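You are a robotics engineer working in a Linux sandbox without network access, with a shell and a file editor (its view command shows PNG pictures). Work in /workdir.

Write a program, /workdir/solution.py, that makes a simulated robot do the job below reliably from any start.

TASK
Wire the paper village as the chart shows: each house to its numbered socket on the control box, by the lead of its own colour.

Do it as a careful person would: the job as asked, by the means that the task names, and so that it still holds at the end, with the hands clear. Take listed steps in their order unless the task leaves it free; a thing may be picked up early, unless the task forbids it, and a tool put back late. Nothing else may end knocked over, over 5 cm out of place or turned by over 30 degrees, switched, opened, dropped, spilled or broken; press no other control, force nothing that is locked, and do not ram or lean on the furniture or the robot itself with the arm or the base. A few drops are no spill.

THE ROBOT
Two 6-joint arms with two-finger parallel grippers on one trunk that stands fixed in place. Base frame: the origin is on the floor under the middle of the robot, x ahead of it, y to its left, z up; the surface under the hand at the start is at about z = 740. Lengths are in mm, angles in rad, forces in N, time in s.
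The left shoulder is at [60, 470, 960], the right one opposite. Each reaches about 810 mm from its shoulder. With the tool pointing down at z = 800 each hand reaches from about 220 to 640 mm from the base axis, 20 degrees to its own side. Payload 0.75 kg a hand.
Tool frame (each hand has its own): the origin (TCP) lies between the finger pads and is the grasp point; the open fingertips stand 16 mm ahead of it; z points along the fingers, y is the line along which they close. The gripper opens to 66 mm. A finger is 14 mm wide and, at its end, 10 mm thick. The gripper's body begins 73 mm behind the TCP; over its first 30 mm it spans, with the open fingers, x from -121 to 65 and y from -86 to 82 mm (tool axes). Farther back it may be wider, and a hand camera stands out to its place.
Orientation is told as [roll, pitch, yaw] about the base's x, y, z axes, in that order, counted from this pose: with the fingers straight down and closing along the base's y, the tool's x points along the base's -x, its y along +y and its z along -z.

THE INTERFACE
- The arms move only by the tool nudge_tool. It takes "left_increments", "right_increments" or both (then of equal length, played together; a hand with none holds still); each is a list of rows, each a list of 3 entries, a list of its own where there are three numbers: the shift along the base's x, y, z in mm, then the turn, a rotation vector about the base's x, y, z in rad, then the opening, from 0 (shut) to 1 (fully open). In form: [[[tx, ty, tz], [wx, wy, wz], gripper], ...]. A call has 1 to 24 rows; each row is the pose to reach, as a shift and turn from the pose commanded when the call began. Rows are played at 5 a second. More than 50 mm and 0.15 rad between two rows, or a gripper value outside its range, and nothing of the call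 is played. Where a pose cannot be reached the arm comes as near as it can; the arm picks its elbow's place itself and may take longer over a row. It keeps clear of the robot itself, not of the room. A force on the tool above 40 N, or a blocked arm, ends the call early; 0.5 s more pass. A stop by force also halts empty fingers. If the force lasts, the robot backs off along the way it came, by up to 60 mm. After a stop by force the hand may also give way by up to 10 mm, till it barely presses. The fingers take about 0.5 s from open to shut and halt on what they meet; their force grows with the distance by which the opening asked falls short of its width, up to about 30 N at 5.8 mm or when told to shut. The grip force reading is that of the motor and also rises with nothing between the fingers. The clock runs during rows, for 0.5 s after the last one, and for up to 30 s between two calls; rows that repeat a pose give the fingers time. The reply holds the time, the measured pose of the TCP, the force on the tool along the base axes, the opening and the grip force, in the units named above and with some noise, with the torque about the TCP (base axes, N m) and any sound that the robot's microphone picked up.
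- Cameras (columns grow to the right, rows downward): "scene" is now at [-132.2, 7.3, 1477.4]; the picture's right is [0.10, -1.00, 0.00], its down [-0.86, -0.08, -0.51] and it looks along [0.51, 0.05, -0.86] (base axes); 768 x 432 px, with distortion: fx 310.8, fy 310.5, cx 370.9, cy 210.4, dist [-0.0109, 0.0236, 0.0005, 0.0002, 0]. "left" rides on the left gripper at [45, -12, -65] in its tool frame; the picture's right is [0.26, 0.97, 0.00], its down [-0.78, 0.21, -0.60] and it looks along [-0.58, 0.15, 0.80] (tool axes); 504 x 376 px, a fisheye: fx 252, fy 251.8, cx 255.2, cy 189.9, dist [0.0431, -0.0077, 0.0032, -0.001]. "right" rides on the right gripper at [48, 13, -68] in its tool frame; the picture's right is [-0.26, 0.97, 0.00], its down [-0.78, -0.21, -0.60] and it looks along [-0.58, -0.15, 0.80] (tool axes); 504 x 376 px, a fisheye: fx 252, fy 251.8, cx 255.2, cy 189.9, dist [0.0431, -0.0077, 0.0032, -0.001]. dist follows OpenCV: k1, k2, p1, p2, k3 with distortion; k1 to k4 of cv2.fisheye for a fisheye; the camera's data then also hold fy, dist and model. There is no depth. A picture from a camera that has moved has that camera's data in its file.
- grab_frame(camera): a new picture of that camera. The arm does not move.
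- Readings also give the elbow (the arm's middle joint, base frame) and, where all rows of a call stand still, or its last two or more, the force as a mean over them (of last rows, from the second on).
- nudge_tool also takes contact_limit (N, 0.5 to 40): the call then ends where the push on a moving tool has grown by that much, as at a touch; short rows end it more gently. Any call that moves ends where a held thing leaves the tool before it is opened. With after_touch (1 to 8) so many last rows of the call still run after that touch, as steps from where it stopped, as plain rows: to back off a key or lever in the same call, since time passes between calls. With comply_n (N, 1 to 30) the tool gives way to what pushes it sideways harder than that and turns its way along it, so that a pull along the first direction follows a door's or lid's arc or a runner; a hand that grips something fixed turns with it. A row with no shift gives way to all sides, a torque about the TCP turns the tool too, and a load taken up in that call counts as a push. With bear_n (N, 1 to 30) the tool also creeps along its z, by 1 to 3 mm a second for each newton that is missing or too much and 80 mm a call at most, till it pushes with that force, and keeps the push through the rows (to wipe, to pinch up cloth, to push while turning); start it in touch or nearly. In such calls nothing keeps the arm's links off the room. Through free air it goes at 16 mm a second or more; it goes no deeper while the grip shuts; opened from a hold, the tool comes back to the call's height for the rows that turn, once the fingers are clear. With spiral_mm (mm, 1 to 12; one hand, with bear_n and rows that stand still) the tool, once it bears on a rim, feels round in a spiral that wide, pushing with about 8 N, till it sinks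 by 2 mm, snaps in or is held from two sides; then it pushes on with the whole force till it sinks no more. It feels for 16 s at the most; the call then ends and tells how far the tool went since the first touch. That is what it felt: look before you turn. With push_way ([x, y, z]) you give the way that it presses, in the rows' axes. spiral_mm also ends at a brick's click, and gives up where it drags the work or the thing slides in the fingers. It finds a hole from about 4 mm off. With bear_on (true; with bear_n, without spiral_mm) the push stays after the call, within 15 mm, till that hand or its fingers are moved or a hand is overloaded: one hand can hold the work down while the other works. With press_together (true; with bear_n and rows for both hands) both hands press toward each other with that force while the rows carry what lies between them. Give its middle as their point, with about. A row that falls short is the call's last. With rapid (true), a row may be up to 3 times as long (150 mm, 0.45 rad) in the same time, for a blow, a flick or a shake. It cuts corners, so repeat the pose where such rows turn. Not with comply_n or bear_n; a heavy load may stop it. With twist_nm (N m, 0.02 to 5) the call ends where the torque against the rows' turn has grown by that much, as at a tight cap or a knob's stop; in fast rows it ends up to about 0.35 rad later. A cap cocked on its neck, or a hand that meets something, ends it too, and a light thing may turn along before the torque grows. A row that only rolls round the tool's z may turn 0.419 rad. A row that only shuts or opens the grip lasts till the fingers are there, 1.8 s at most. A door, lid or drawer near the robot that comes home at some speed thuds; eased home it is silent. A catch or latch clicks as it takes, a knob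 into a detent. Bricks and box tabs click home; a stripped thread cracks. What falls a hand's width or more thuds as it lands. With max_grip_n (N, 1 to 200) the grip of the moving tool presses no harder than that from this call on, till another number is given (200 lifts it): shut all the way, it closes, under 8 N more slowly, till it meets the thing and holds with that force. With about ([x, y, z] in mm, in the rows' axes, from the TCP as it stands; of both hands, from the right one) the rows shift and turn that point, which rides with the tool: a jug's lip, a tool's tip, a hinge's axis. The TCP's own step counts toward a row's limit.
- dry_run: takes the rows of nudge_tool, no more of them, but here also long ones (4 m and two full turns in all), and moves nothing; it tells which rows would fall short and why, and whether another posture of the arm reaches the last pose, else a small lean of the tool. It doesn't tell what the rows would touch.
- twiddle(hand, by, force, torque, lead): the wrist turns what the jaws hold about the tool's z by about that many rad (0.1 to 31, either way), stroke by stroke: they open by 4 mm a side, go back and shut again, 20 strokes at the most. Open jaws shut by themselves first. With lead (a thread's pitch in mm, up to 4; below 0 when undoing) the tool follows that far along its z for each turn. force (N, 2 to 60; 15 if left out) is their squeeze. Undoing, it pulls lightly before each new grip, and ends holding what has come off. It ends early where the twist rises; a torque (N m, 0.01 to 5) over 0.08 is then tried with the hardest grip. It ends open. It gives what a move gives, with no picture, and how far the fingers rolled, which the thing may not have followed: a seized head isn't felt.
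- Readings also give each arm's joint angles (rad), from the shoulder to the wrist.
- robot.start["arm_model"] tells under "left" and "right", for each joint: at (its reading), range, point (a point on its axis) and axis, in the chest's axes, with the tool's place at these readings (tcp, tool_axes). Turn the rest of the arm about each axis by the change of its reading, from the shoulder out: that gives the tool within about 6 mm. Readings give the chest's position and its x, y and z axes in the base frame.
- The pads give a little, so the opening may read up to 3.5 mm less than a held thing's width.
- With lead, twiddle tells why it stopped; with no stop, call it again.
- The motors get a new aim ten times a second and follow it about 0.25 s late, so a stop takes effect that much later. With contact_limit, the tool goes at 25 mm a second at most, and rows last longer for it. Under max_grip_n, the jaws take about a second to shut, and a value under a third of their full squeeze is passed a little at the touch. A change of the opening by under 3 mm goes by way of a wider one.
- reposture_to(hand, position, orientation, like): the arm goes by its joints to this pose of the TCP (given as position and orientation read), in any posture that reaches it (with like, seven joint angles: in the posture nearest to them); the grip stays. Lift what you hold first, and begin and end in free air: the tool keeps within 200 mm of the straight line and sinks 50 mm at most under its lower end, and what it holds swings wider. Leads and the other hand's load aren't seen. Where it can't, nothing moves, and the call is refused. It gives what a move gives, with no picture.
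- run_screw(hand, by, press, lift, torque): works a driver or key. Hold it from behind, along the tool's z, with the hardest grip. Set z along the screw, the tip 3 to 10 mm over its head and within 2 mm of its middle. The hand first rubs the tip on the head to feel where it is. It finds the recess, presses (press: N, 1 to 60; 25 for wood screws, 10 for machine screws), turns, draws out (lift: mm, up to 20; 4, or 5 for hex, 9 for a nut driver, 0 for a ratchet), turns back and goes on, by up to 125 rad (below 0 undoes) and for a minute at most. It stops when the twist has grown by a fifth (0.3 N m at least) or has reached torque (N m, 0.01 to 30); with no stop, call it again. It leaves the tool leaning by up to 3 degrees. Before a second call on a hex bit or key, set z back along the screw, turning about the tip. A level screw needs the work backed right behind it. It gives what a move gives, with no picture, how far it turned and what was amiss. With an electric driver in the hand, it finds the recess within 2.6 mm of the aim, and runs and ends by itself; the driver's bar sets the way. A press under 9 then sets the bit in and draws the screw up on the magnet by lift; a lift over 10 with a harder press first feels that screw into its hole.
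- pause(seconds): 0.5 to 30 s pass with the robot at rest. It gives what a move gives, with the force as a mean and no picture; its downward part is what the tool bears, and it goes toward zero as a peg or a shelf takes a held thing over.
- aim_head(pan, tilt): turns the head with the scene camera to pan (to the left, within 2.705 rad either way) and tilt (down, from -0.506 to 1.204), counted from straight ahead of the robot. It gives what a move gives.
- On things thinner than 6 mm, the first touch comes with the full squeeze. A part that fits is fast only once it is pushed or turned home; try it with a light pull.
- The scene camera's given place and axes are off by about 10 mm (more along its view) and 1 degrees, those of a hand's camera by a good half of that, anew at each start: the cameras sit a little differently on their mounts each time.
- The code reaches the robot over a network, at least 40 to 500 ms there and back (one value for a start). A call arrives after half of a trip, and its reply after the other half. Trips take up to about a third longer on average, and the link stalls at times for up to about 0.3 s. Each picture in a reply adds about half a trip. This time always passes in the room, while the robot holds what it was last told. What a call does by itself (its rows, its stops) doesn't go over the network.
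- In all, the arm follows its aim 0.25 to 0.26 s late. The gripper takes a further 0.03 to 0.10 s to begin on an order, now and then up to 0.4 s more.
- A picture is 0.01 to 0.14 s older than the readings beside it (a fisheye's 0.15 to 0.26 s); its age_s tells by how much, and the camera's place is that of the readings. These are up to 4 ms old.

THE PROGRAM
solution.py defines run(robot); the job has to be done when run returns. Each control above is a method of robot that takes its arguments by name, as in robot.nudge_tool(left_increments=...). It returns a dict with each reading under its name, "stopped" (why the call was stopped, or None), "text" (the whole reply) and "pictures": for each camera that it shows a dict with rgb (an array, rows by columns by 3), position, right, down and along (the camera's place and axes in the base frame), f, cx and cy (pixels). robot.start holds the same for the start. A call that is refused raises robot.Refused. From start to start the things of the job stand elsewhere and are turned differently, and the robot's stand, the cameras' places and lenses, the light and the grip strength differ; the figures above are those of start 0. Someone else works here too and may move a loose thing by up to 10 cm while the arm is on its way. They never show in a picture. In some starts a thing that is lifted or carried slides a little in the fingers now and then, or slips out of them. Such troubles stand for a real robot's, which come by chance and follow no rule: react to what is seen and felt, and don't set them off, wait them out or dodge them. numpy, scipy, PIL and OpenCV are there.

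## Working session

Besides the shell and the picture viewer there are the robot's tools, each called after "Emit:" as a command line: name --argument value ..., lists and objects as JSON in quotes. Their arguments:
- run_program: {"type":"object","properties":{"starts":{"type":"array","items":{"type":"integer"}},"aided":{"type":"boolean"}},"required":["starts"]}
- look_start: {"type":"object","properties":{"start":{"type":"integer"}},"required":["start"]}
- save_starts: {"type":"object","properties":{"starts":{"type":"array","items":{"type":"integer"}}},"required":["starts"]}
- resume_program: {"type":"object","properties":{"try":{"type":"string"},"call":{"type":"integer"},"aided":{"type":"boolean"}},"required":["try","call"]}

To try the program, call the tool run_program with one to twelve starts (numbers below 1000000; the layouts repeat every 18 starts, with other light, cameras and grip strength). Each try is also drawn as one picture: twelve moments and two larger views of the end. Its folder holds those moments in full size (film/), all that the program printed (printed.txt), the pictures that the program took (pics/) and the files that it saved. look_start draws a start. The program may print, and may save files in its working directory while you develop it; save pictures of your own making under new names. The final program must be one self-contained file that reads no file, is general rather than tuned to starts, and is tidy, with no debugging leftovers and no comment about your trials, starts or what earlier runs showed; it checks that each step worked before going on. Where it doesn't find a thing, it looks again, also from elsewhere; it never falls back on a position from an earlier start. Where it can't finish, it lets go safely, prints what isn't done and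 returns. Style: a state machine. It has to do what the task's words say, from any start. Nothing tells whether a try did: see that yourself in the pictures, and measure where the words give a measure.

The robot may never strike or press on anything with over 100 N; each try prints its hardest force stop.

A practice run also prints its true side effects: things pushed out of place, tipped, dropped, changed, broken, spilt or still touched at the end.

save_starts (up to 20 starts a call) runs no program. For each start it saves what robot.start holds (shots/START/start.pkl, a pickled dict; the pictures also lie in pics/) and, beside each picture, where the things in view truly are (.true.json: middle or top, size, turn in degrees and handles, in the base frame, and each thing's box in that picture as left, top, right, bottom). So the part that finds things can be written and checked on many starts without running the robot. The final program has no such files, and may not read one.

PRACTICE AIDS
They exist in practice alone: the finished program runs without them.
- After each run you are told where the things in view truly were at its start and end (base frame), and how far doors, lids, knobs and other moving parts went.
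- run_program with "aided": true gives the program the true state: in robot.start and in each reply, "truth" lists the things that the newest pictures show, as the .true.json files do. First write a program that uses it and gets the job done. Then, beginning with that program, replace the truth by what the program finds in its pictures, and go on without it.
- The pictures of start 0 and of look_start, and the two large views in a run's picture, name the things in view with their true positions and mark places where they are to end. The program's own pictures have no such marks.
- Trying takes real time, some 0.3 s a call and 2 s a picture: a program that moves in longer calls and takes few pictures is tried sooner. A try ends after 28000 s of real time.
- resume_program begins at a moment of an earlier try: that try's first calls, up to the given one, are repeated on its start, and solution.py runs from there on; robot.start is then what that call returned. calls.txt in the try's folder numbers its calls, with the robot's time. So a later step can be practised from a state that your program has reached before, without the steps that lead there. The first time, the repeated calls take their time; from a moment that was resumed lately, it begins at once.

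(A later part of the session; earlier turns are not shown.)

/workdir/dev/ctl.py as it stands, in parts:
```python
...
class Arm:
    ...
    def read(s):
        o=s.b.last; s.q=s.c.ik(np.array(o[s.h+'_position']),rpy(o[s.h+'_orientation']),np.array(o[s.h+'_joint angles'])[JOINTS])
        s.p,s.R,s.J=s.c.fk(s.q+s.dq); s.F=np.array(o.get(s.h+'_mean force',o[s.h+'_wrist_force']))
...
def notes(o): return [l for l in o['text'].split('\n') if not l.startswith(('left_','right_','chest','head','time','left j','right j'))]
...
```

Emit:
run_program --starts '[0]' --aided true

```text
start 0: the program ran to its end; ended at 54 s after 44 calls; force stops 0; side effects: none; picture: runs/009_start0/film.png
truly, at the start (base frame, mm): green lead middle [228.0, -10.0, 743.0]; green plug middle [230.0, 253.0, 746.0], turned 0.0 degrees; green plug middle [226.0, -273.0, 746.0], turned 0.0 degrees; red lead middle [382.0, -164.0, 743.0]; red plug middle [422.0, 94.0, 746.0], turned -1.0 degrees; red plug middle [331.0, -421.0, 746.0], turned -11.0 degrees; pink lead middle [370.0, 73.0, 743.0]; pink plug middle [421.0, 330.0, 747.0], turned -9.0 degrees; pink plug middle [316.0, -182.0, 746.0], turned -2.0 degrees; yellow lead middle [323.0, -30.0, 743.0]; yellow plug middle [292.0, 229.0, 746.0], turned 10.0 degrees; yellow plug middle [372.0, -288.0, 746.0], turned 6.0 degrees; blue lead middle [432.0, -84.0, 743.0]; blue plug middle [443.0, 179.0, 746.0], turned -1.0 degrees; blue plug middle [421.0, -346.0, 746.0], turned -2.0 degrees; wiring chart middle [683.0, -10.0, 903.0], turned -91.0 degrees
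truly, at the end (base frame, mm): green lead middle [228.0, -10.0, 743.0]; green plug middle [230.0, 253.0, 746.0], turned 0.0 degrees; green plug middle [226.0, -273.0, 746.0], turned 0.0 degrees; red lead middle [382.0, -164.0, 743.0]; red plug middle [422.0, 94.0, 746.0], turned -1.0 degrees; red plug middle [331.0, -421.0, 746.0], turned -11.0 degrees; pink lead middle [370.0, 73.0, 743.0]; pink plug middle [421.0, 330.0, 747.0], turned -9.0 degrees; pink plug middle [316.0, -182.0, 746.0], turned -2.0 degrees; yellow lead middle [323.0, -30.0, 743.0]; yellow plug middle [292.0, 229.0, 746.0], turned 10.0 degrees; yellow plug middle [372.0, -288.0, 746.0], turned 6.0 degrees; blue lead middle [432.0, -84.0, 743.0]; blue plug middle [443.0, 179.0, 746.0], turned -1.0 degrees; blue plug middle [421.0, -346.0, 746.0], turned -2.0 degrees; wiring chart middle [683.0, -10.0, 903.0], turned -91.0 degrees
1 right [ 329.6 -398.  1003.4] err [-0.4  2.   3.4] [ 0.2  0.5 -0. ] F [4.4, 1.3, 0.8] q [0.257, -0.237, 0.0, 2.019, 0.005, 1.368, 0.255]
[[ 0.18627752 -0.83867057  0.51179328]
 [-0.93969262  0.          0.34202014]
 [-0.28684223 -0.54463904 -0.78809254]]
  settle [[-49.8, 1.8, 100.2], [-39.2, 0.7, 85.2], [-34.3, 0.2, 75.6], [-29.5, -0.1, 68.1], [-22.1, 0.8, 58.5], [-17.7, 0.2, 49.1]] [ 5.5 12.5  8. ]
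  settle [[-22.3, -0.4, 73.4], [-20.1, -1.3, 66.4], [-17.3, -0.8, 61.9], [-15.0, -1.6, 57.3], [-8.8, -2.0, 49.3], [-8.6, -2.0, 45.9]] [ 5.5 12.5  8. ]
down [-5.76145137 -1.49281035 47.74670061] [-3.8  4.5  2.8]
shut [-4.42978373 -2.16181136 48.0446516 ] [-2.24  2.33  2.  ] 0.0 [([443.0, 179.0, 746.0], -1.0, 90), ([421.0, -346.0, 746.0], -2.0, 90)]
[([443.0, 179.0, 746.0], -1.0, 90), ([421.0, -346.0, 746.0], -2.0, 90)]
  settle [[-3.6, -2.5, 0.7], [-2.6, 0.2, -2.8], [-0.6, -0.2, 0.3], [1.4, -0.7, 0.5], [0.9, 3.0, -1.7], [0.2, -0.1, 0.4]] [ 4.4 12.5  5.4]
[391.21226785  46.08702318 809.72021015] [([443.0, 179.0, 746.0], -1.0, 90), ([421.0, -346.0, 746.0], -2.0, 90)]
  settle [[-0.1, -0.5, 1.7], [-0.4, -0.7, 0.5], [-0.4, -0.4, -0.6], [-0.5, 1.2, -1.7], [-0.2, 0.7, -1.3], [-1.0, -1.9, 0.0]] [ 4.4 12.5  5.3]
[426.04324596  44.31021161 784.35273759] [([443.0, 179.0, 746.0], -1.0, 90), ([421.0, -346.0, 746.0], -2.0, 90)]
  settle [[0.2, 0.8, 1.5], [0.7, 0.1, -0.0], [0.1, -2.0, -0.4], [-0.9, -0.3, 0.5], [-0.6, -0.1, 0.5], [1.2, 1.0, 0.3]] [ 4.5 13.8  5.3]
[438.27752212  47.22938389 784.66270529] [([443.0, 179.0, 746.0], -1.0, 90), ([421.0, -346.0, 746.0], -2.0, 90)]
```

```bash
cd /workdir; ls; ls dev runs; cat dev/lib.py; cat dev/ctl.py; cat dev/exp.py; cat solution.py
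```

```text
dev
pics
runs
shots
solution.py
start0
dev:
__pycache__
ba0.py
ba1.pkl
ba1.py
ctl.py
exp.py
ff.pkl
fing0.py
hand0.py
holes0.py
id0.pkl
id0.py
id1.py
id2.py
kin0.py
kin1.py
lib.py
plug0.py
rect0.py
tri0.py
v

runs:
002_start1
003_start0
004_start0
005_start0
006_start0
007_start0
008_start0
009_start0
import numpy as np, pickle, time, os, sys, cv2
from scipy.spatial.transform import Rotation as Rot
R0=np.diag([-1.,1.,-1.])
def rpy(o): return Rot.from_euler('xyz',o).as_matrix()@R0
def rv(w): return Rot.from_rotvec(w).as_matrix()
def lv(R): return Rot.from_matrix(R).as_rotvec()
class B:
    def __init__(s,robot): s.r=robot; s.last=robot.start; s.log=[('start',{},robot.start)]; s.g={'left':1.,'right':1.}
    def pose(s,h): return np.array(s.last[h+'_position']), rpy(s.last[h+'_orientation'])
    def call(s,name,**k):
        t=time.time(); o=getattr(s.r,name)(**k); 
        if 'left_position' in o: s.last=o
        s.log.append((name,k,o))
        if o.get('stopped'): print(len(s.log)-1,name,'t',o.get('time'),'stop',o.get('stopped'))
        return o
    def pic(s,c): return s.call('grab_frame',camera=c)
    def move(s,h,p,R,g=None,step=30,quiet=False,**k):
        if g is not None: s.g[h]=g
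        p0,Ra=s.pose(h); d=np.array(p)-p0; w=Rot.from_matrix(R@Ra.T).as_rotvec()
        n=int(min(24,max(1,np.ceil(np.linalg.norm(d)/step),np.ceil(np.linalg.norm(w)/0.12))))
        rows=[[list(d*(i+1)/n),list(w*(i+1)/n),s.g[h]] for i in range(n)]
        o=s.call('nudge_tool',**{h+'_increments':rows},**k)
        p1,R1=s.pose(h)
        if not quiet: print(len(s.log)-1,h,np.round(p1,1),'err',np.round(p1-p,1),np.round(np.degrees(Rot.from_matrix(R1@R.T).as_rotvec()),1),'F',o[h+'_wrist_force'],'q',o[h+'_joint angles'])
        return o
    def save(s): pickle.dump(s.log,open('log.pkl','wb'))
class Cam:
    def __init__(s,p):
        s.p=np.array(p['position'],float); s.R=np.array([p['right'],p['down'],p['along']],float).T
        u,_,v=np.linalg.svd(s.R); s.R=u@v
        s.K=np.array([[p['f'],0,p['cx']],[0,p.get('fy',p['f']),p['cy']],[0,0,1.]]); s.d=np.array(p.get('dist',[0]*5),float); s.fish=p.get('model')=='fisheye'
        s.rgb=p.get('rgb')
    def proj(s,X):
        X=np.asarray(X,float); c=(X-s.p)@s.R
        return s.projc(c)
    def projc(s,c):
        if s.fish:
            r=np.hypot(c[...,0],c[...,1])+1e-12; t=np.arctan2(r,c[...,2]); k=s.d
            td=t*(1+k[0]*t**2+k[1]*t**4+k[2]*t**6+k[3]*t**8); x=c[...,0]*td/r; y=c[...,1]*td/r
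        else:
            a=c[...,0]/c[...,2]; b=c[...,1]/c[...,2]; r2=a*a+b*b; k1,k2,p1,p2,k3=s.d
            g=1+k1*r2+k2*r2**2+k3*r2**3; x=a*g+2*p1*a*b+p2*(r2+2*a*a); y=b*g+p1*(r2+2*b*b)+2*p2*a*b
        return np.stack([x*s.K[0,0]+s.K[0,2],y*s.K[1,1]+s.K[1,2]],-1)
    def rayc(s,uv):
        uv=np.asarray(uv,float); sh=uv.shape[:-1]; q=uv.reshape(-1,1,2)
        if s.fish:
            x=(q[:,0,0]-s.K[0,2])/s.K[0,0]; y=(q[:,0,1]-s.K[1,2])/s.K[1,1]; td=np.hypot(x,y)+1e-12; t=td.copy(); k=s.d
            for _ in range(8): t=td/(1+k[0]*t**2+k[1]*t**4+k[2]*t**6+k[3]*t**8)
            r=np.stack([x/td*np.sin(t),y/td*np.sin(t),np.cos(t)],-1)
        else:
            n=cv2.undistortPoints(q,s.K,s.d)[:,0]; r=np.c_[n,np.ones(len(n))]; r/=np.linalg.norm(r,axis=1)[:,None]
        return r.reshape(sh+(3,))
    def ray(s,uv): return s.rayc(uv)@s.R.T
    def onz(s,uv,z):
        r=s.ray(uv); return s.p+r*((z-s.p[2])/r[...,2])[...,None]
def pics(run):
    L=pickle.load(open(run+'/log.pkl','rb')); out=[]; last=L[0][2]
    for i,(n,k,o) in enumerate(L):
        if 'left_position' in o: last=o
        for c,p in o.get('pictures',{}).items(): out.append((i,c,p,last,o.get('truth')))
    return out
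def sheet(ims,cols,path,scale=1):
    ims=[cv2.resize(i,None,fx=scale,fy=scale,interpolation=cv2.INTER_CUBIC) if scale!=1 else i for i in ims]
    h=max(i.shape[0] for i in ims); w=max(i.shape[1] for i in ims); rows=-(-len(ims)//cols)
    S=np.zeros((rows*h,cols*w,3),np.uint8)
    for k,i in enumerate(ims): S[k//cols*h:k//cols*h+i.shape[0],k%cols*w:k%cols*w+i.shape[1]]=i
    cv2.imwrite(path,S[:,:,::-1])
def label(im,t):
    im=np.ascontiguousarray(im).copy(); cv2.putText(im,str(t),(4,16),0,0.5,(255,255,0),1); return im
def chain(model,q,chest=np.array([0,0,960.])):
    A=np.eye(3); t=np.zeros(3); pts=[]; ax=[]
    for j in range(7):
        a=np.array(model['axis'][j]); p=np.array(model['point'][j])
        if not a.any(): continue
        pts.append(A@p+t+chest); ax.append(A@a)
        Rj=rv(a/np.linalg.norm(a)*(q[j]-model['at'][j])); t=t+A@(p-Rj@p); A=A@Rj
    return np.array(pts),np.array(ax),A@np.array(model['tcp'])+t+chest,A@np.array(model['tool_axes']).T
from lib import *
from exp import DQ,grip
JOINTS=[0,1,3,4,5,6]
def turn(w):
    return cv2.Rodrigues(np.asarray(w,float))[0]
class Chain:
    def __init__(s,m,chest):
        s.at=np.array(m['at'])[JOINTS]; s.pt=np.array(m['point'])[JOINTS]+chest; a=np.array(m['axis'])[JOINTS]; s.ax=a/np.linalg.norm(a,axis=1)[:,None]
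        s.tcp=np.array(m['tcp'])+chest; u,_,v=np.linalg.svd(np.array(m['tool_axes']).T); s.R=u@v
    def fk(s,q):
        A=np.eye(3); t=np.zeros(3); P=[]; X=[]
        for j in range(6):
            P.append(A@s.pt[j]+t); X.append(A@s.ax[j]); Rj=turn(s.ax[j]*(q[j]-s.at[j])); t=t+A@(s.pt[j]-Rj@s.pt[j]); A=A@Rj
        p=A@s.tcp+t; X=np.array(X)
        return p,A@s.R,np.vstack([np.cross(X,p-np.array(P)).T,X.T])
    def ik(s,p,R,q):
        q=np.array(q,float); W=np.r_[1,1,1,200,200,200.]
        for _ in range(40):
            t,Rt,J=s.fk(q); e=np.r_[p-t,lv(R@Rt.T)]*W; J=J*W[:,None]
            if abs(e).max()<0.01: break
            d=np.linalg.solve(J.T@J+np.eye(6)*4,J.T@e); q+=d*min(1,0.3/abs(d).max())
        return q
class Arm:
    def __init__(s,b,h,dq):
        s.b=b; s.h=h; s.c=Chain(b.r.start['arm_model'][h],np.array([0,0,960.])); s.dq=dq
        s.play=np.array([.0055,.0125,.008,.002,.0025,.004]); s.lag=np.zeros(6); s.g=1.; s.read()
    def read(s):
        o=s.b.last; s.q=s.c.ik(np.array(o[s.h+'_position']),rpy(o[s.h+'_orientation']),np.array(o[s.h+'_joint angles'])[JOINTS])
        s.p,s.R,s.J=s.c.fk(s.q+s.dq); s.F=np.array(o.get(s.h+'_mean force',o[s.h+'_wrist_force']))
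    def move(s,p,R,step=30,hold=1,anchor=True,extra=0,**k):
        s.read(); q0=s.q; qt=s.c.ik(p,R,q0+s.dq)-s.dq; d=qt-q0
        dist=np.linalg.norm(p-s.p); ang=np.linalg.norm(lv(R@s.R.T)); far=dist>25 or ang>0.1
        dend=d
        if far: dend=qt+s.dq-s.c.ik(p+(s.p-p)*0.15,rv(lv(s.R@R.T)*0.15)@R,qt+s.dq)
        need=abs(dend)>np.array([.0005,.0005,.0007,.002,.002,.004])
        new=np.where(need,s.play*np.sign(dend),s.lag*0.7)
        p0,R0_,_=s.c.fk(q0+s.lag); p1,R1,_=s.c.fk(qt+new+extra)
        rows=[]; a=np.zeros(3); w=np.zeros(3)
        if not far:
            pa,Ra,_=s.c.fk(q0+new*0.9); a=pa-p0; w=lv(Ra@R0_.T); rows.append([list(a),list(w),s.g])
        A=p1-p0; W=lv(R1@R0_.T); n=int(min(22,max(1,np.ceil(np.linalg.norm(A-a)/step),np.ceil(np.linalg.norm(W-w)/0.12))))
        rows+=[[list(a+(A-a)*min(1,(i+1)/n)),list(w+(W-w)*min(1,(i+1)/n)),s.g] for i in range(n+hold)]
        o=s.b.call('nudge_tool',**{s.h+'_increments':rows},**k); s.read()
        lag=qt+new+extra-s.q
        if anchor:
            went=(s.q-q0)*np.sign(dend)>0.001
            if not far:
                rev=went&need&(s.lag*new<-0.3*s.play**2); rev[3:]=False
                s.play=np.where(rev,np.clip(s.play+0.2*(qt-s.q)*np.sign(dend),0.002,0.025),s.play)
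            lag=np.where(need&(went|far),s.play*np.sign(dend),np.clip(lag,-s.play,s.play))
        s.lag=lag
        return o
    def settle(s,p,R,tol=0.5,n=6,**k):
        es=[]
        for i in range(n):
            s.move(p,R,**k); e=s.p-p; es.append(np.round(e,1).tolist())
            if abs(e).max()<tol: break
        print('  settle',es,np.round(s.play[:3]*1e3,1))
    def grip(s,g,**k):
        s.g=g; o=s.b.call('nudge_tool',**{s.h+'_increments':[[[0,0,0],[0,0,0],g]]*2},**k); q=s.q; s.read(); s.lag=s.lag-(s.q-q); return o
def notes(o): return [l for l in o['text'].split('\n') if not l.startswith(('left_','right_','chest','head','time','left j','right j'))]
def tr(o,c): return [(t['centre'],t['yaw'],t['tilt']) for t in o.get('truth',[]) if t['name']==c+' plug']
from lib import *
DQ=np.array([-0.0131,-0.0015,0.0026,0.0333,-0.0046,-0.0495])
MODEL=pickle.load(open('/workdir/shots/0/start.pkl','rb'))['arm_model']
def grip(a,pitch):
    a=np.array(a,float); z=np.array([0,0,-1.])*np.cos(pitch)+a*np.sin(pitch); x=-a*np.cos(pitch)-np.array([0,0,1.])*np.sin(pitch)
    return np.array([x,np.cross(z,x),z]).T
class E(B):
    def pose(s,h):
        p,R=B.pose(s,h)
        if h!='left': return p,R
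        pts,ax,_,_=chain(MODEL[h],s.last[h+'_joint angles'])
        return p+DQ@np.cross(ax,p-pts), rv(DQ@ax)@R
    def go(s,h,p,R,n=2,**k):
        for i in range(n): s.move(h,p,R,**k)
    def gripto(s,h,g):
        s.g[h]=g; o=s.call('nudge_tool',**{h+'_increments':[[[0,0,0],[0,0,0],g]]*2}); print('grip',o[h+'_gripper_width'],o[h+'_gripper_force'],o[h+'_wrist_force'])
    def plugs(s,o,c): print([(t['centre'],t['yaw'],t['tilt']) for t in o['truth'] if t['name']==c+' plug'])
import sys; sys.path.insert(0,'/workdir/dev')
from ctl import *
def run(robot):
    b=B(robot); A=Arm(b,'left',DQ)
    b.move('right',[330,-400,1000],R0)
    th=np.radians(20); a=np.array([0.,1,0]); ph=np.radians(33)
    R=rv(-a*ph)@grip(a,th); print(R)
    c=np.array([443,177,746.3]); zz=rv(-a*ph)@[0,0,-1.]
    tcp=c+zz*3-R[:,2]*16
    A.g=0.33
    A.move(tcp+[-60,0,150],R); A.settle(tcp+[-10,0,40],R); b.pic('left')
    A.settle(tcp+[0,0,8],R); b.pic('left')
    o=A.move(tcp+[0,0,-3],R,step=4,anchor=False); print('down',A.p-tcp,A.F); b.pic('left')
    o=A.grip(0); print('shut',A.p-tcp,A.F,o['left_gripper_width'],tr(o,'blue')); b.pic('left')
    A.move(tcp+[-30,0,45],R); print(tr(b.pic('left'),'blue'))
    a=np.array([1.,0,0]); R=grip(a,th); zz=np.array([0,0,-1.])
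    hole=np.array([470.5,46.2,772.3]); tcp=hole-a*24+zz*3-R[:,2]*16
    A.move(tcp+[-60,0,30],R); A.settle(tcp+[-50,0,25],R); o=b.pic('left'); print(A.p,tr(o,'blue'))
    A.settle(tcp+[-14,0,0],R); o=b.pic('left'); print(A.p,tr(o,'blue'))
    A.settle(tcp+[-4,0,0],R); o=b.pic('left'); print(A.p,tr(o,'blue'))
    b.save()
```

```bash
cd /workdir; cat runs/009_start0/printed.txt | cut -c1-250; cat > dev/show9.py <<'E'
from ctl import *
L=pickle.load(open('/workdir/runs/009_start0/log.pkl','rb'))
print(L[0][2]['arm_model']['left'])
for i,(n,k,o) in enumerate(L[:14]):
    if 'left_position' in o: print(i,n,o['left_position'],o['left_orientation'],o['left_joint angles'],notes(o))
E
cd dev; python show9.py | cut -c1-900
```

```text
1 right [ 329.6 -398.  1003.4] err [-0.4  2.   3.4] [ 0.2  0.5 -0. ] F [4.4, 1.3, 0.8] q [0.257, -0.237, 0.0, 2.019, 0.005, 1.368, 0.255]
[[ 0.18627752 -0.83867057  0.51179328]
 [-0.93969262  0.          0.34202014]
 [-0.28684223 -0.54463904 -0.78809254]]
  settle [[-49.8, 1.8, 100.2], [-39.2, 0.7, 85.2], [-34.3, 0.2, 75.6], [-29.5, -0.1, 68.1], [-22.1, 0.8, 58.5], [-17.7, 0.2, 49.1]] [ 5.5 12.5  8. ]
  settle [[-22.3, -0.4, 73.4], [-20.1, -1.3, 66.4], [-17.3, -0.8, 61.9], [-15.0, -1.6, 57.3], [-8.8, -2.0, 49.3], [-8.6, -2.0, 45.9]] [ 5.5 12.5  8. ]
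down [-5.76145137 -1.49281035 47.74670061] [-3.8  4.5  2.8]
shut [-4.42978373 -2.16181136 48.0446516 ] [-2.24  2.33  2.  ] 0.0 [([443.0, 179.0, 746.0], -1.0, 90), ([421.0, -346.0, 746.0], -2.0, 90)]
[([443.0, 179.0, 746.0], -1.0, 90), ([421.0, -346.0, 746.0], -2.0, 90)]
  settle [[-3.6, -2.5, 0.7], [-2.6, 0.2, -2.8], [-0.6, -0.2, 0.3], [1.4, -0.7, 0.5], [0.9, 3.0, -1.7], [0.2, -0.1, 0.4]] [ 4.4 12.5  5.4]
[391.21226785  46.08702318 809.72021015] [([443.0, 179.0, 746.0], -1.0, 90), ([421.0, -346.0, 746.0], -2.0, 90)]
  settle [[-0.1, -0.5, 1.7], [-0.4, -0.7, 0.5], [-0.4, -0.4, -0.6], [-0.5, 1.2, -1.7], [-0.2, 0.7, -1.3], [-1.0, -1.9, 0.0]] [ 4.4 12.5  5.3]
[426.04324596  44.31021161 784.35273759] [([443.0, 179.0, 746.0], -1.0, 90), ([421.0, -346.0, 746.0], -2.0, 90)]
  settle [[0.2, 0.8, 1.5], [0.7, 0.1, -0.0], [0.1, -2.0, -0.4], [-0.9, -0.3, 0.5], [-0.6, -0.1, 0.5], [1.2, 1.0, 0.3]] [ 4.5 13.8  5.3]
[438.27752212  47.22938389 784.66270529] [([443.0, 179.0, 746.0], -1.0, 90), ([421.0, -346.0, 746.0], -2.0, 90)]
{'at': [0.9451, 0.48956, 0.0, 0.98611, 0.0007, 1.68965, 0.94091], 'range': [[-3.05433, 3.05433], [-1.81514, 1.22173], [0.0, 0.0], [0.03491, 3.10669], [-3.05433, 3.05433], [-1.8326, 2.19911], [-3.05433, 3.05433]], 'point': [[60.0, 470.0, -48.0], [60.0, 470.0, 0.0], [60.0, 470.0, 0.0], [173.4, 313.1, 236.8], [290.0, 151.7, 255.8], [348.3, 71.0, 265.3], [346.8, 73.0, 160.6]], 'axis': [[0.0, 0.0, -1.0], [0.8105, 0.5857, 0.0], [0.0, 0.0, 0.0], [0.8105, 0.5857, 0.0], [-0.5831, 0.8069, -0.095], [0.8106, 0.5857, -0.0007], [0.0144, -0.0188, 0.9997]], 'slides': [False, False, False, False, False, False, False], 'tcp': [345.5, 74.8, 65.6], 'tool_axes': [[-0.9999, 0.0034, 0.0137], [0.0036, 0.9998, 0.0188], [-0.0137, 0.0188, -0.9997]]}
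0 start [345.5, 74.8, 1025.6] [0.019, 0.014, -0.004] [0.944, 0.489, 0.0, 0.986, 0.0, 1.689, 0.941] []
1 nudge_tool [344.8, 74.5, 1025.6] [0.017, 0.018, -0.003] [0.944, 0.489, 0.0, 0.986, 0.005, 1.689, 0.941] []
2 nudge_tool [373.6, 172.2, 909.2] [-0.637, -0.337, 1.773] [1.063, 0.393, 0.0, 1.716, -0.754, 1.239, 3.054] []
3 nudge_tool [377.9, 169.8, 900.4] [-0.63, -0.332, 1.764] [1.054, 0.414, 0.0, 1.71, -0.754, 1.215, 3.056] ['left hand out of reach, approached as far as the arm can: row 1 (row 1: joint 6 at its end (1 is at the shoulder); short by 12.0 mm and 0.017 rad)']
4 nudge_tool [388.5, 168.6, 885.3] [-0.623, -0.323, 1.763] [1.031, 0.454, 0.0, 1.696, -0.761, 1.175, 3.06] ['left hand out of reach, approached as far as the arm can: row 1 (row 1: joint 6 at its end (1 is at the shoulder); short by 10.0 mm and 0.017 rad)']
5 nudge_tool [393.4, 168.0, 875.6] [-0.616, -0.325, 1.759] [1.021, 0.48, 0.0, 1.686, -0.763, 1.157, 3.06] ['left hand out of reach, approached as far as the arm can: row 1 (row 1: joint 6 at its end (1 is at the shoulder); short by 12.0 mm and 0.017 rad)']
6 nudge_tool [398.2, 167.6, 868.1] [-0.616, -0.327, 1.759] [1.012, 0.501, 0.0, 1.679, -0.77, 1.141, 3.063] ['left hand out of reach, approached as far as the arm can: row 1 (row 1: joint 6 at its end (1 is at the shoulder); short by 20.0 mm and 0.017 rad)']
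7 nudge_tool [405.5, 168.5, 858.4] [-0.604, -0.314, 1.754] [0.991, 0.522, 0.0, 1.674, -0.768, 1.108, 3.061] ['left hand out of reach, approached as far as the arm can: row 1 (row 1: joint 6 at its end (1 is at the shoulder); short by 14.0 mm and 0.017 rad)']
8 nudge_tool [409.9, 167.8, 848.9] [-0.6, -0.316, 1.752] [0.983, 0.55, 0.0, 1.662, -0.771, 1.094, 3.061] ['left hand out of reach, approached as far as the arm can: row 1 (row 1: joint 6 at its end (1 is at the shoulder); short by 11.0 mm and 0.017 rad)']
10 nudge_tool [415.3, 167.2, 841.2] [-0.597, -0.316, 1.752] [0.974, 0.574, 0.0, 1.646, -0.775, 1.082, 3.061] ['left hand out of reach, approached as far as the arm can: row 1 (row 1: joint 6 at its end (1 is at the shoulder); short by 20.0 mm and 0.017 rad)']
11 nudge_tool [417.4, 166.2, 834.1] [-0.592, -0.314, 1.749] [0.969, 0.592, 0.0, 1.639, -0.775, 1.068, 3.061] ['left hand out of reach, approached as far as the arm can: row 1 (row 1: joint 6 at its end (1 is at the shoulder); short by 17.0 mm and 0.017 rad)']
12 nudge_tool [420.2, 166.7, 829.6] [-0.59, -0.318, 1.745] [0.963, 0.604, 0.0, 1.634, -0.78, 1.061, 3.061] ['left hand out of reach, approached as far as the arm can: row 1 (row 1: joint 6 at its end (1 is at the shoulder); short by 18.0 mm and 0.017 rad)']
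13 nudge_tool [422.5, 165.8, 825.0] [-0.59, -0.318, 1.744] [0.96, 0.62, 0.0, 1.625, -0.784, 1.056, 3.061] ['left hand out of reach, approached as far as the arm can: row 1 (row 1: joint 6 at its end (1 is at the shoulder); short by 18.0 mm and 0.017 rad)']
```

```bash
cd /workdir; cat dev/id2.py; ls runs/007_start0; head -c 2500 runs/007_start0/printed.txt; cat runs/007_start0/solution.py 2>/dev/null | head -60
```

```text
import sys; sys.path.insert(0,'dev')
from lib import *
np.set_printoptions(suppress=True,precision=2,linewidth=220)
L=pickle.load(open('runs/007_start0/log.pkl','rb')); M=L[0][2]['arm_model']
IDX=[0,1,3,4,5,6]
def ik(m,p,R,q):
    q=np.array(q,float)
    for _ in range(6):
        pts,ax,t,Rt=chain(m,q); J=np.vstack([np.cross(ax,t-pts).T,ax.T]); q[IDX]+=np.linalg.solve(J,np.r_[p-t,lv(R@Rt.T)])
    return q[IDX],J
for h in ('left','right'):
    o=L[0][2]; cp=np.array(o[h+'_position']); cR=rpy(o[h+'_orientation']); A=[];b=[];T=[];AT=[]; lag=[]; Q=[]; N=[]; QC=[]
    for i,(n,k,o) in enumerate(L):
        if n=='nudge_tool': r=k[h+'_increments'][-1]; cp=cp+r[0]; cR=rv(r[1])@cR
        if h+'_position' not in o or i<3: continue
        p=np.array(o[h+'_position']); R=rpy(o[h+'_orientation']); q=o[h+'_joint angles']
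        qm,J=ik(M[h],p,R,q); qc,_=ik(M[h],cp,cR,q); J[:3]/=1000
        G=np.linalg.inv(J.T); lag.append(qc-qm); Q.append(qm); N.append(n); QC.append(qc)
        if n=='pause':
            A.append(np.hstack([-G[:3]*(qc-qm),np.eye(3)])); b.append(o[h+'_mean force']); AT.append(np.hstack([-G[3:]*(qc-qm),np.eye(3)])); T.append(o[h+'_torque'])
    A=np.vstack(A); b=np.concatenate(b); x=np.linalg.lstsq(A,b,rcond=None)[0]; print(h,x,(b-A@x).reshape(-1,3).std(0),b.reshape(-1,3).std(0))
    A=np.vstack(AT); b=np.concatenate(T); x=np.linalg.lstsq(A,b,rcond=None)[0]; print(h,x,(b-A@x).reshape(-1,3).std(0),b.reshape(-1,3).std(0))
    lag=np.array(lag)*1e3; Q=np.array(Q)*1e3; dQ=np.diff(Q,axis=0); nz=np.array(N[1:])=='nudge_tool'
    for j in range(6):
        up=lag[1:,j][(dQ[:,j]>3)&nz]; dn=lag[1:,j][(dQ[:,j]<-3)&nz]; print(j,'up %.1f+-%.1f (%d) dn %.1f+-%.1f (%d)'%(up.mean(),up.std(),len(up),dn.mean(),dn.std(),len(dn)),'pause drift sd %.2f'%dQ[~nz,j].std())
calls.txt
film
film.png
log.pkl
pics
printed.txt
solution.py
import sys; sys.path.insert(0,'/workdir/dev')
from lib import *
def run(robot):
    b=B(robot); rng=np.random.default_rng(1)
    b.call('pause',seconds=1)
    R=rpy([0,-0.42,0])
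    def both(dl,wl,dr,wr,n=1,hold=0):
        L=[[list(np.array(dl)*min(1,(i+1)/n)),list(np.array(wl)*min(1,(i+1)/n)),1] for i in range(n+hold)]
        Q=[[list(np.array(dr)*min(1,(i+1)/n)),list(np.array(wr)*min(1,(i+1)/n)),1] for i in range(n+hold)]
        return b.call('nudge_tool',left_increments=L,right_increments=Q)
    z=np.zeros(3)
    both(np.array([400,60,815])-b.pose('left')[0],[0,-0.42,0],np.array([400,-250,815])-b.pose('right')[0],[0,-0.42,0],n=8)
    for i in range(4): b.call('pause',seconds=0.5)
    b.call('pause',seconds=5)
    for ax in range(3):
        for sg in (1,-1,-1,1):
            for i in range(4):
                d=np.eye(3)[ax]*sg*2.5; both(d,z,d,z)
            b.call('pause',seconds=0.5)
            if ax!=1 or True: b.pic('left')
    cur=np.zeros(6)
    for i in range(40):
        t=np.r_[rng.uniform(-10,10,3),rng.uniform(-.04,.04,3)] if i%3==0 else cur+np.r_[rng.uniform(-3,3,3),rng.uniform(-.01,.01,3)]
        d=t-cur; cur=t; both(d[:3],d[3:],d[:3],d[3:],n=1+i%2,hold=(i//2)%2)
        b.call('pause',seconds=0.5)
        if i%3==0: b.pic('left')
    b.save()
```

```bash
cd /workdir; cat dev/id0.py; cat dev/id1.py; python - <<'E'
import pickle,json,glob
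for f in sorted(glob.glob('/workdir/shots/0/pics/*.true.json')):
    print(f); print(open(f).read()[:1500])
E
```

```text
import sys; sys.path.insert(0,'dev')
from lib import *
np.set_printoptions(suppress=True,precision=1,linewidth=220)
L=pickle.load(open('runs/007_start0/log.pkl','rb')); M=L[0][2]['arm_model']
IDX=[0,1,3,4,5,6]
def ik(m,p,R,q):
    q=np.array(q,float)
    for _ in range(6):
        pts,ax,t,Rt=chain(m,q); J=np.vstack([np.cross(ax,t-pts).T,ax.T]); q[IDX]+=np.linalg.solve(J,np.r_[p-t,lv(R@Rt.T)])
    return q[IDX],J
D={}
for h in ('left','right'):
    o=L[0][2]; cp=np.array(o[h+'_position']); cR=rpy([0,0,0]); rows=[]
    for i,(n,k,o) in enumerate(L):
        if n=='nudge_tool': r=k[h+'_increments'][-1]; cp=cp+r[0]; cR=rv(r[1])@cR
        if h+'_position' not in o: continue
        p=np.array(o[h+'_position']); R=rpy(o[h+'_orientation']); q=o[h+'_joint angles']
        qm,J=ik(M[h],p,R,q); qc,_=ik(M[h],cp,cR,q)
        J[:3]/=1000; tau=J.T@np.r_[o[h+'_wrist_force'],o[h+'_torque']]
        rows.append((i,n,p,cp,qm,qc,tau,np.array(q)[IDX]))
        if h=='left' and i<75: print(i,n[:5],o['time'],p,p-cp,'qm',(qm-rows[min(len(rows)-1,2)][4])*1e3,'qc-qm',(qc-qm)*1e3,'tau',tau*10)
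    D[h]=rows
pickle.dump(D,open('dev/id0.pkl','wb'))
import sys; sys.path.insert(0,'dev')
from lib import *
from ba0 import feats
from scipy.optimize import least_squares
np.set_printoptions(suppress=True,precision=1,linewidth=220)
out,L,X=pickle.load(open('dev/ba1.pkl','rb'))
D=pickle.load(open('dev/id0.pkl','rb'))['left']; DD={r[0]:r for r in D}
P=[q for q in pics('runs/007_start0') if q[0]>0]; M=pickle.load(open('shots/0/start.pkl','rb'))['arm_model']['left']
x0=np.r_[-12.8,9.5,8,np.radians([.4,1.7,-.9])*200]; R=[]
for i,c,p,l,t in P:
    C=Cam(p); F=feats(p['rgb']); x=x0.copy()
    def pr(x,X): return C.projc((X-C.p-x[:3])@(rv(x[3:]/200)@C.R))
    for thr in (10,4,2):
        U=pr(x,X); m=[]
        for nm,u,v,a in F:
            cc=[j for j in range(len(L)) if L[j][0]==nm and j<30]
            if not cc: continue
            d=np.hypot(U[cc,0]-u,U[cc,1]-v); k=d.argmin()
            if d[k]<thr: m.append((cc[k],u,v))
        m=np.array(m); J=m[:,0].astype(int)
        s=least_squares(lambda x:np.r_[(pr(x,X[J])-m[:,1:]).ravel(),(x-x0)/20],x,loss='soft_l1',f_scale=0.3); x=s.x
    tp=np.array(l['left_position']); dR=rv(x[3:]/200); dt=C.p+x[:3]+dR@(tp-C.p)-tp
    r=DD[i-1]; Rm=rpy(l['left_orientation'])
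    print(i,len(m),'%.2f'%np.std(s.fun[:-6]),'dcam',x[:3],'dtcp',dt,'deg',np.degrees(x[3:]/200),'lag',(r[5]-r[4])*1e3-[0,0,-5,-11,-18,20],'camtool',Rm.T@(C.p-tp))
/workdir/shots/0/pics/000_left.true.json
{"time_s": 0.0, "things": [{"name": "green lead", "centre": [228.0, -10.0, 743.0], "corners": [[226.0, -253.0, 746.0], [230.0, 233.0, 746.0], [230.0, 233.0, 746.0], [226.0, -253.0, 746.0]], "top_z": 747.0, "box": [28, -48, 377, 59]}, {"name": "green plug", "centre": [230.0, 253.0, 746.0], "size": [13.0, 13.0, 44.0], "yaw": 0.0, "tilt": 90, "foot_top_z": [738.0, 755.0], "box": [374, 26, 401, 43]}, {"name": "green plug", "centre": [226.0, -273.0, 746.0], "size": [13.0, 13.0, 44.0], "yaw": 0.0, "tilt": 90, "foot_top_z": [738.0, 755.0], "box": [30, -28, 60, -3]}, {"name": "red lead", "centre": [382.0, -164.0, 743.0], "corners": [[422.0, 74.0, 746.0], [422.0, 74.0, 746.0], [334.0, -402.0, 746.0], [334.0, -402.0, 746.0]], "top_z": 747.0, "box": [-22, -5, 241, 150]}, {"name": "red plug", "centre": [422.0, 94.0, 746.0], "size": [13.0, 13.0, 44.0], "yaw": -1.0, "tilt": 90, "foot_top_z": [738.0, 755.0], "box": [237, 123, 265, 133]}, {"name": "red plug", "centre": [331.0, -421.0, 746.0], "size": [13.0, 13.0, 44.0], "yaw": -11.0, "tilt": 90, "foot_top_z": [738.0, 755.0], "box": [-20, 41, 1, 64]}, {"name": "pink lead", "centre": [370.0, 73.0, 743.0], "corners": [[418.0, 311.0, 746.0], [418.0, 311.0, 746.0], [317.0, -163.0, 746.0], [317.0, -163.0, 746.0]], "top_z": 747.0, "box": [80, 27, 377, 158]}, {"name": "pink plug", "centre": [421.0, 330.0, 747.0], "size": [13.0, 13.0, 44.0], "yaw": -9.0, "tilt": 90, "foot_top_z": [738.0, 755.0], "box": [376, 153, 394, 165]}, {"name": "pink plug", "ce
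/workdir/shots/0/pics/000_right.true.json
{"time_s": 0.0, "things": [{"name": "green lead", "centre": [228.0, -10.0, 743.0], "corners": [[226.0, -253.0, 746.0], [230.0, 233.0, 746.0], [230.0, 233.0, 746.0], [226.0, -253.0, 746.0]], "top_z": 747.0, "box": [208, -107, 529, 37]}, {"name": "green plug", "centre": [230.0, 253.0, 746.0], "size": [13.0, 13.0, 44.0], "yaw": 0.0, "tilt": 90, "foot_top_z": [738.0, 755.0]}, {"name": "green plug", "centre": [226.0, -273.0, 746.0], "size": [13.0, 13.0, 44.0], "yaw": 0.0, "tilt": 90, "foot_top_z": [738.0, 755.0], "box": [176, -38, 209, -22]}, {"name": "red lead", "centre": [382.0, -164.0, 743.0], "corners": [[422.0, 74.0, 746.0], [422.0, 74.0, 746.0], [334.0, -402.0, 746.0], [334.0, -402.0, 746.0]], "top_z": 747.0, "box": [137, 52, 449, 86]}, {"name": "red plug", "centre": [422.0, 94.0, 746.0], "size": [13.0, 13.0, 44.0], "yaw": -1.0, "tilt": 90, "foot_top_z": [738.0, 755.0], "box": [442, 59, 467, 76]}, {"name": "red plug", "centre": [331.0, -421.0, 746.0], "size": [13.0, 13.0, 44.0], "yaw": -11.0, "tilt": 90, "foot_top_z": [738.0, 755.0], "box": [113, 66, 139, 79]}, {"name": "pink lead", "centre": [370.0, 73.0, 743.0], "corners": [[418.0, 311.0, 746.0], [418.0, 311.0, 746.0], [317.0, -163.0, 746.0], [317.0, -163.0, 746.0]], "top_z": 747.0, "box": [291, -1, 537, 80]}, {"name": "pink plug", "centre": [421.0, 330.0, 747.0], "size": [13.0, 13.0, 44.0], "yaw": -9.0, "tilt": 90, "foot_top_z": [738.0, 755.0], "box": [531, 61, 539, 72]}, {"name": "pink plug", "centre": [316.0, -182.0, 74
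/workdir/shots/0/pics/000_scene.true.json
{"time_s": 0.0, "things": [{"name": "green lead", "centre": [228.0, -10.0, 743.0], "corners": [[226.0, -253.0, 746.0], [230.0, 233.0, 746.0], [230.0, 233.0, 746.0], [226.0, -253.0, 746.0]], "top_z": 747.0, "box": [304, 229, 489, 248]}, {"name": "green plug", "centre": [230.0, 253.0, 746.0], "size": [13.0, 13.0, 44.0], "yaw": 0.0, "tilt": 90, "foot_top_z": [738.0, 755.0], "box": [288, 227, 304, 232]}, {"name": "green plug", "centre": [226.0, -273.0, 746.0], "size": [13.0, 13.0, 44.0], "yaw": 0.0, "tilt": 90, "foot_top_z": [738.0, 755.0], "box": [489, 246, 507, 251]}, {"name": "red lead", "centre": [382.0, -164.0, 743.0], "corners": [[422.0, 74.0, 746.0], [422.0, 74.0, 746.0], [334.0, -402.0, 746.0], [334.0, -402.0, 746.0]], "top_z": 747.0, "box": [371, 176, 542, 216]}, {"name": "red plug", "centre": [422.0, 94.0, 746.0], "size": [13.0, 13.0, 44.0], "yaw": -1.0, "tilt": 90, "foot_top_z": [738.0, 755.0], "box": [356, 174, 371, 179]}, {"name": "red plug", "centre": [331.0, -421.0, 746.0], "size": [13.0, 13.0, 44.0], "yaw": -11.0, "tilt": 90, "foot_top_z": [738.0, 755.0], "box": [542, 215, 559, 221]}, {"name": "pink lead", "centre": [370.0, 73.0, 743.0], "corners": [[418.0, 311.0, 746.0], [418.0, 311.0, 746.0], [317.0, -163.0, 746.0], [317.0, -163.0, 746.0]], "top_z": 747.0, "box": [292, 171, 453, 214]}, {"name": "pink plug", "centre": [421.0, 330.0, 747.0], "size": [13.0, 13.0, 44.0], "yaw": -9.0, "tilt": 90, "foot_top_z": [738.0, 755.0], "box": [278, 168, 292, 174]}, {"name": "p
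```

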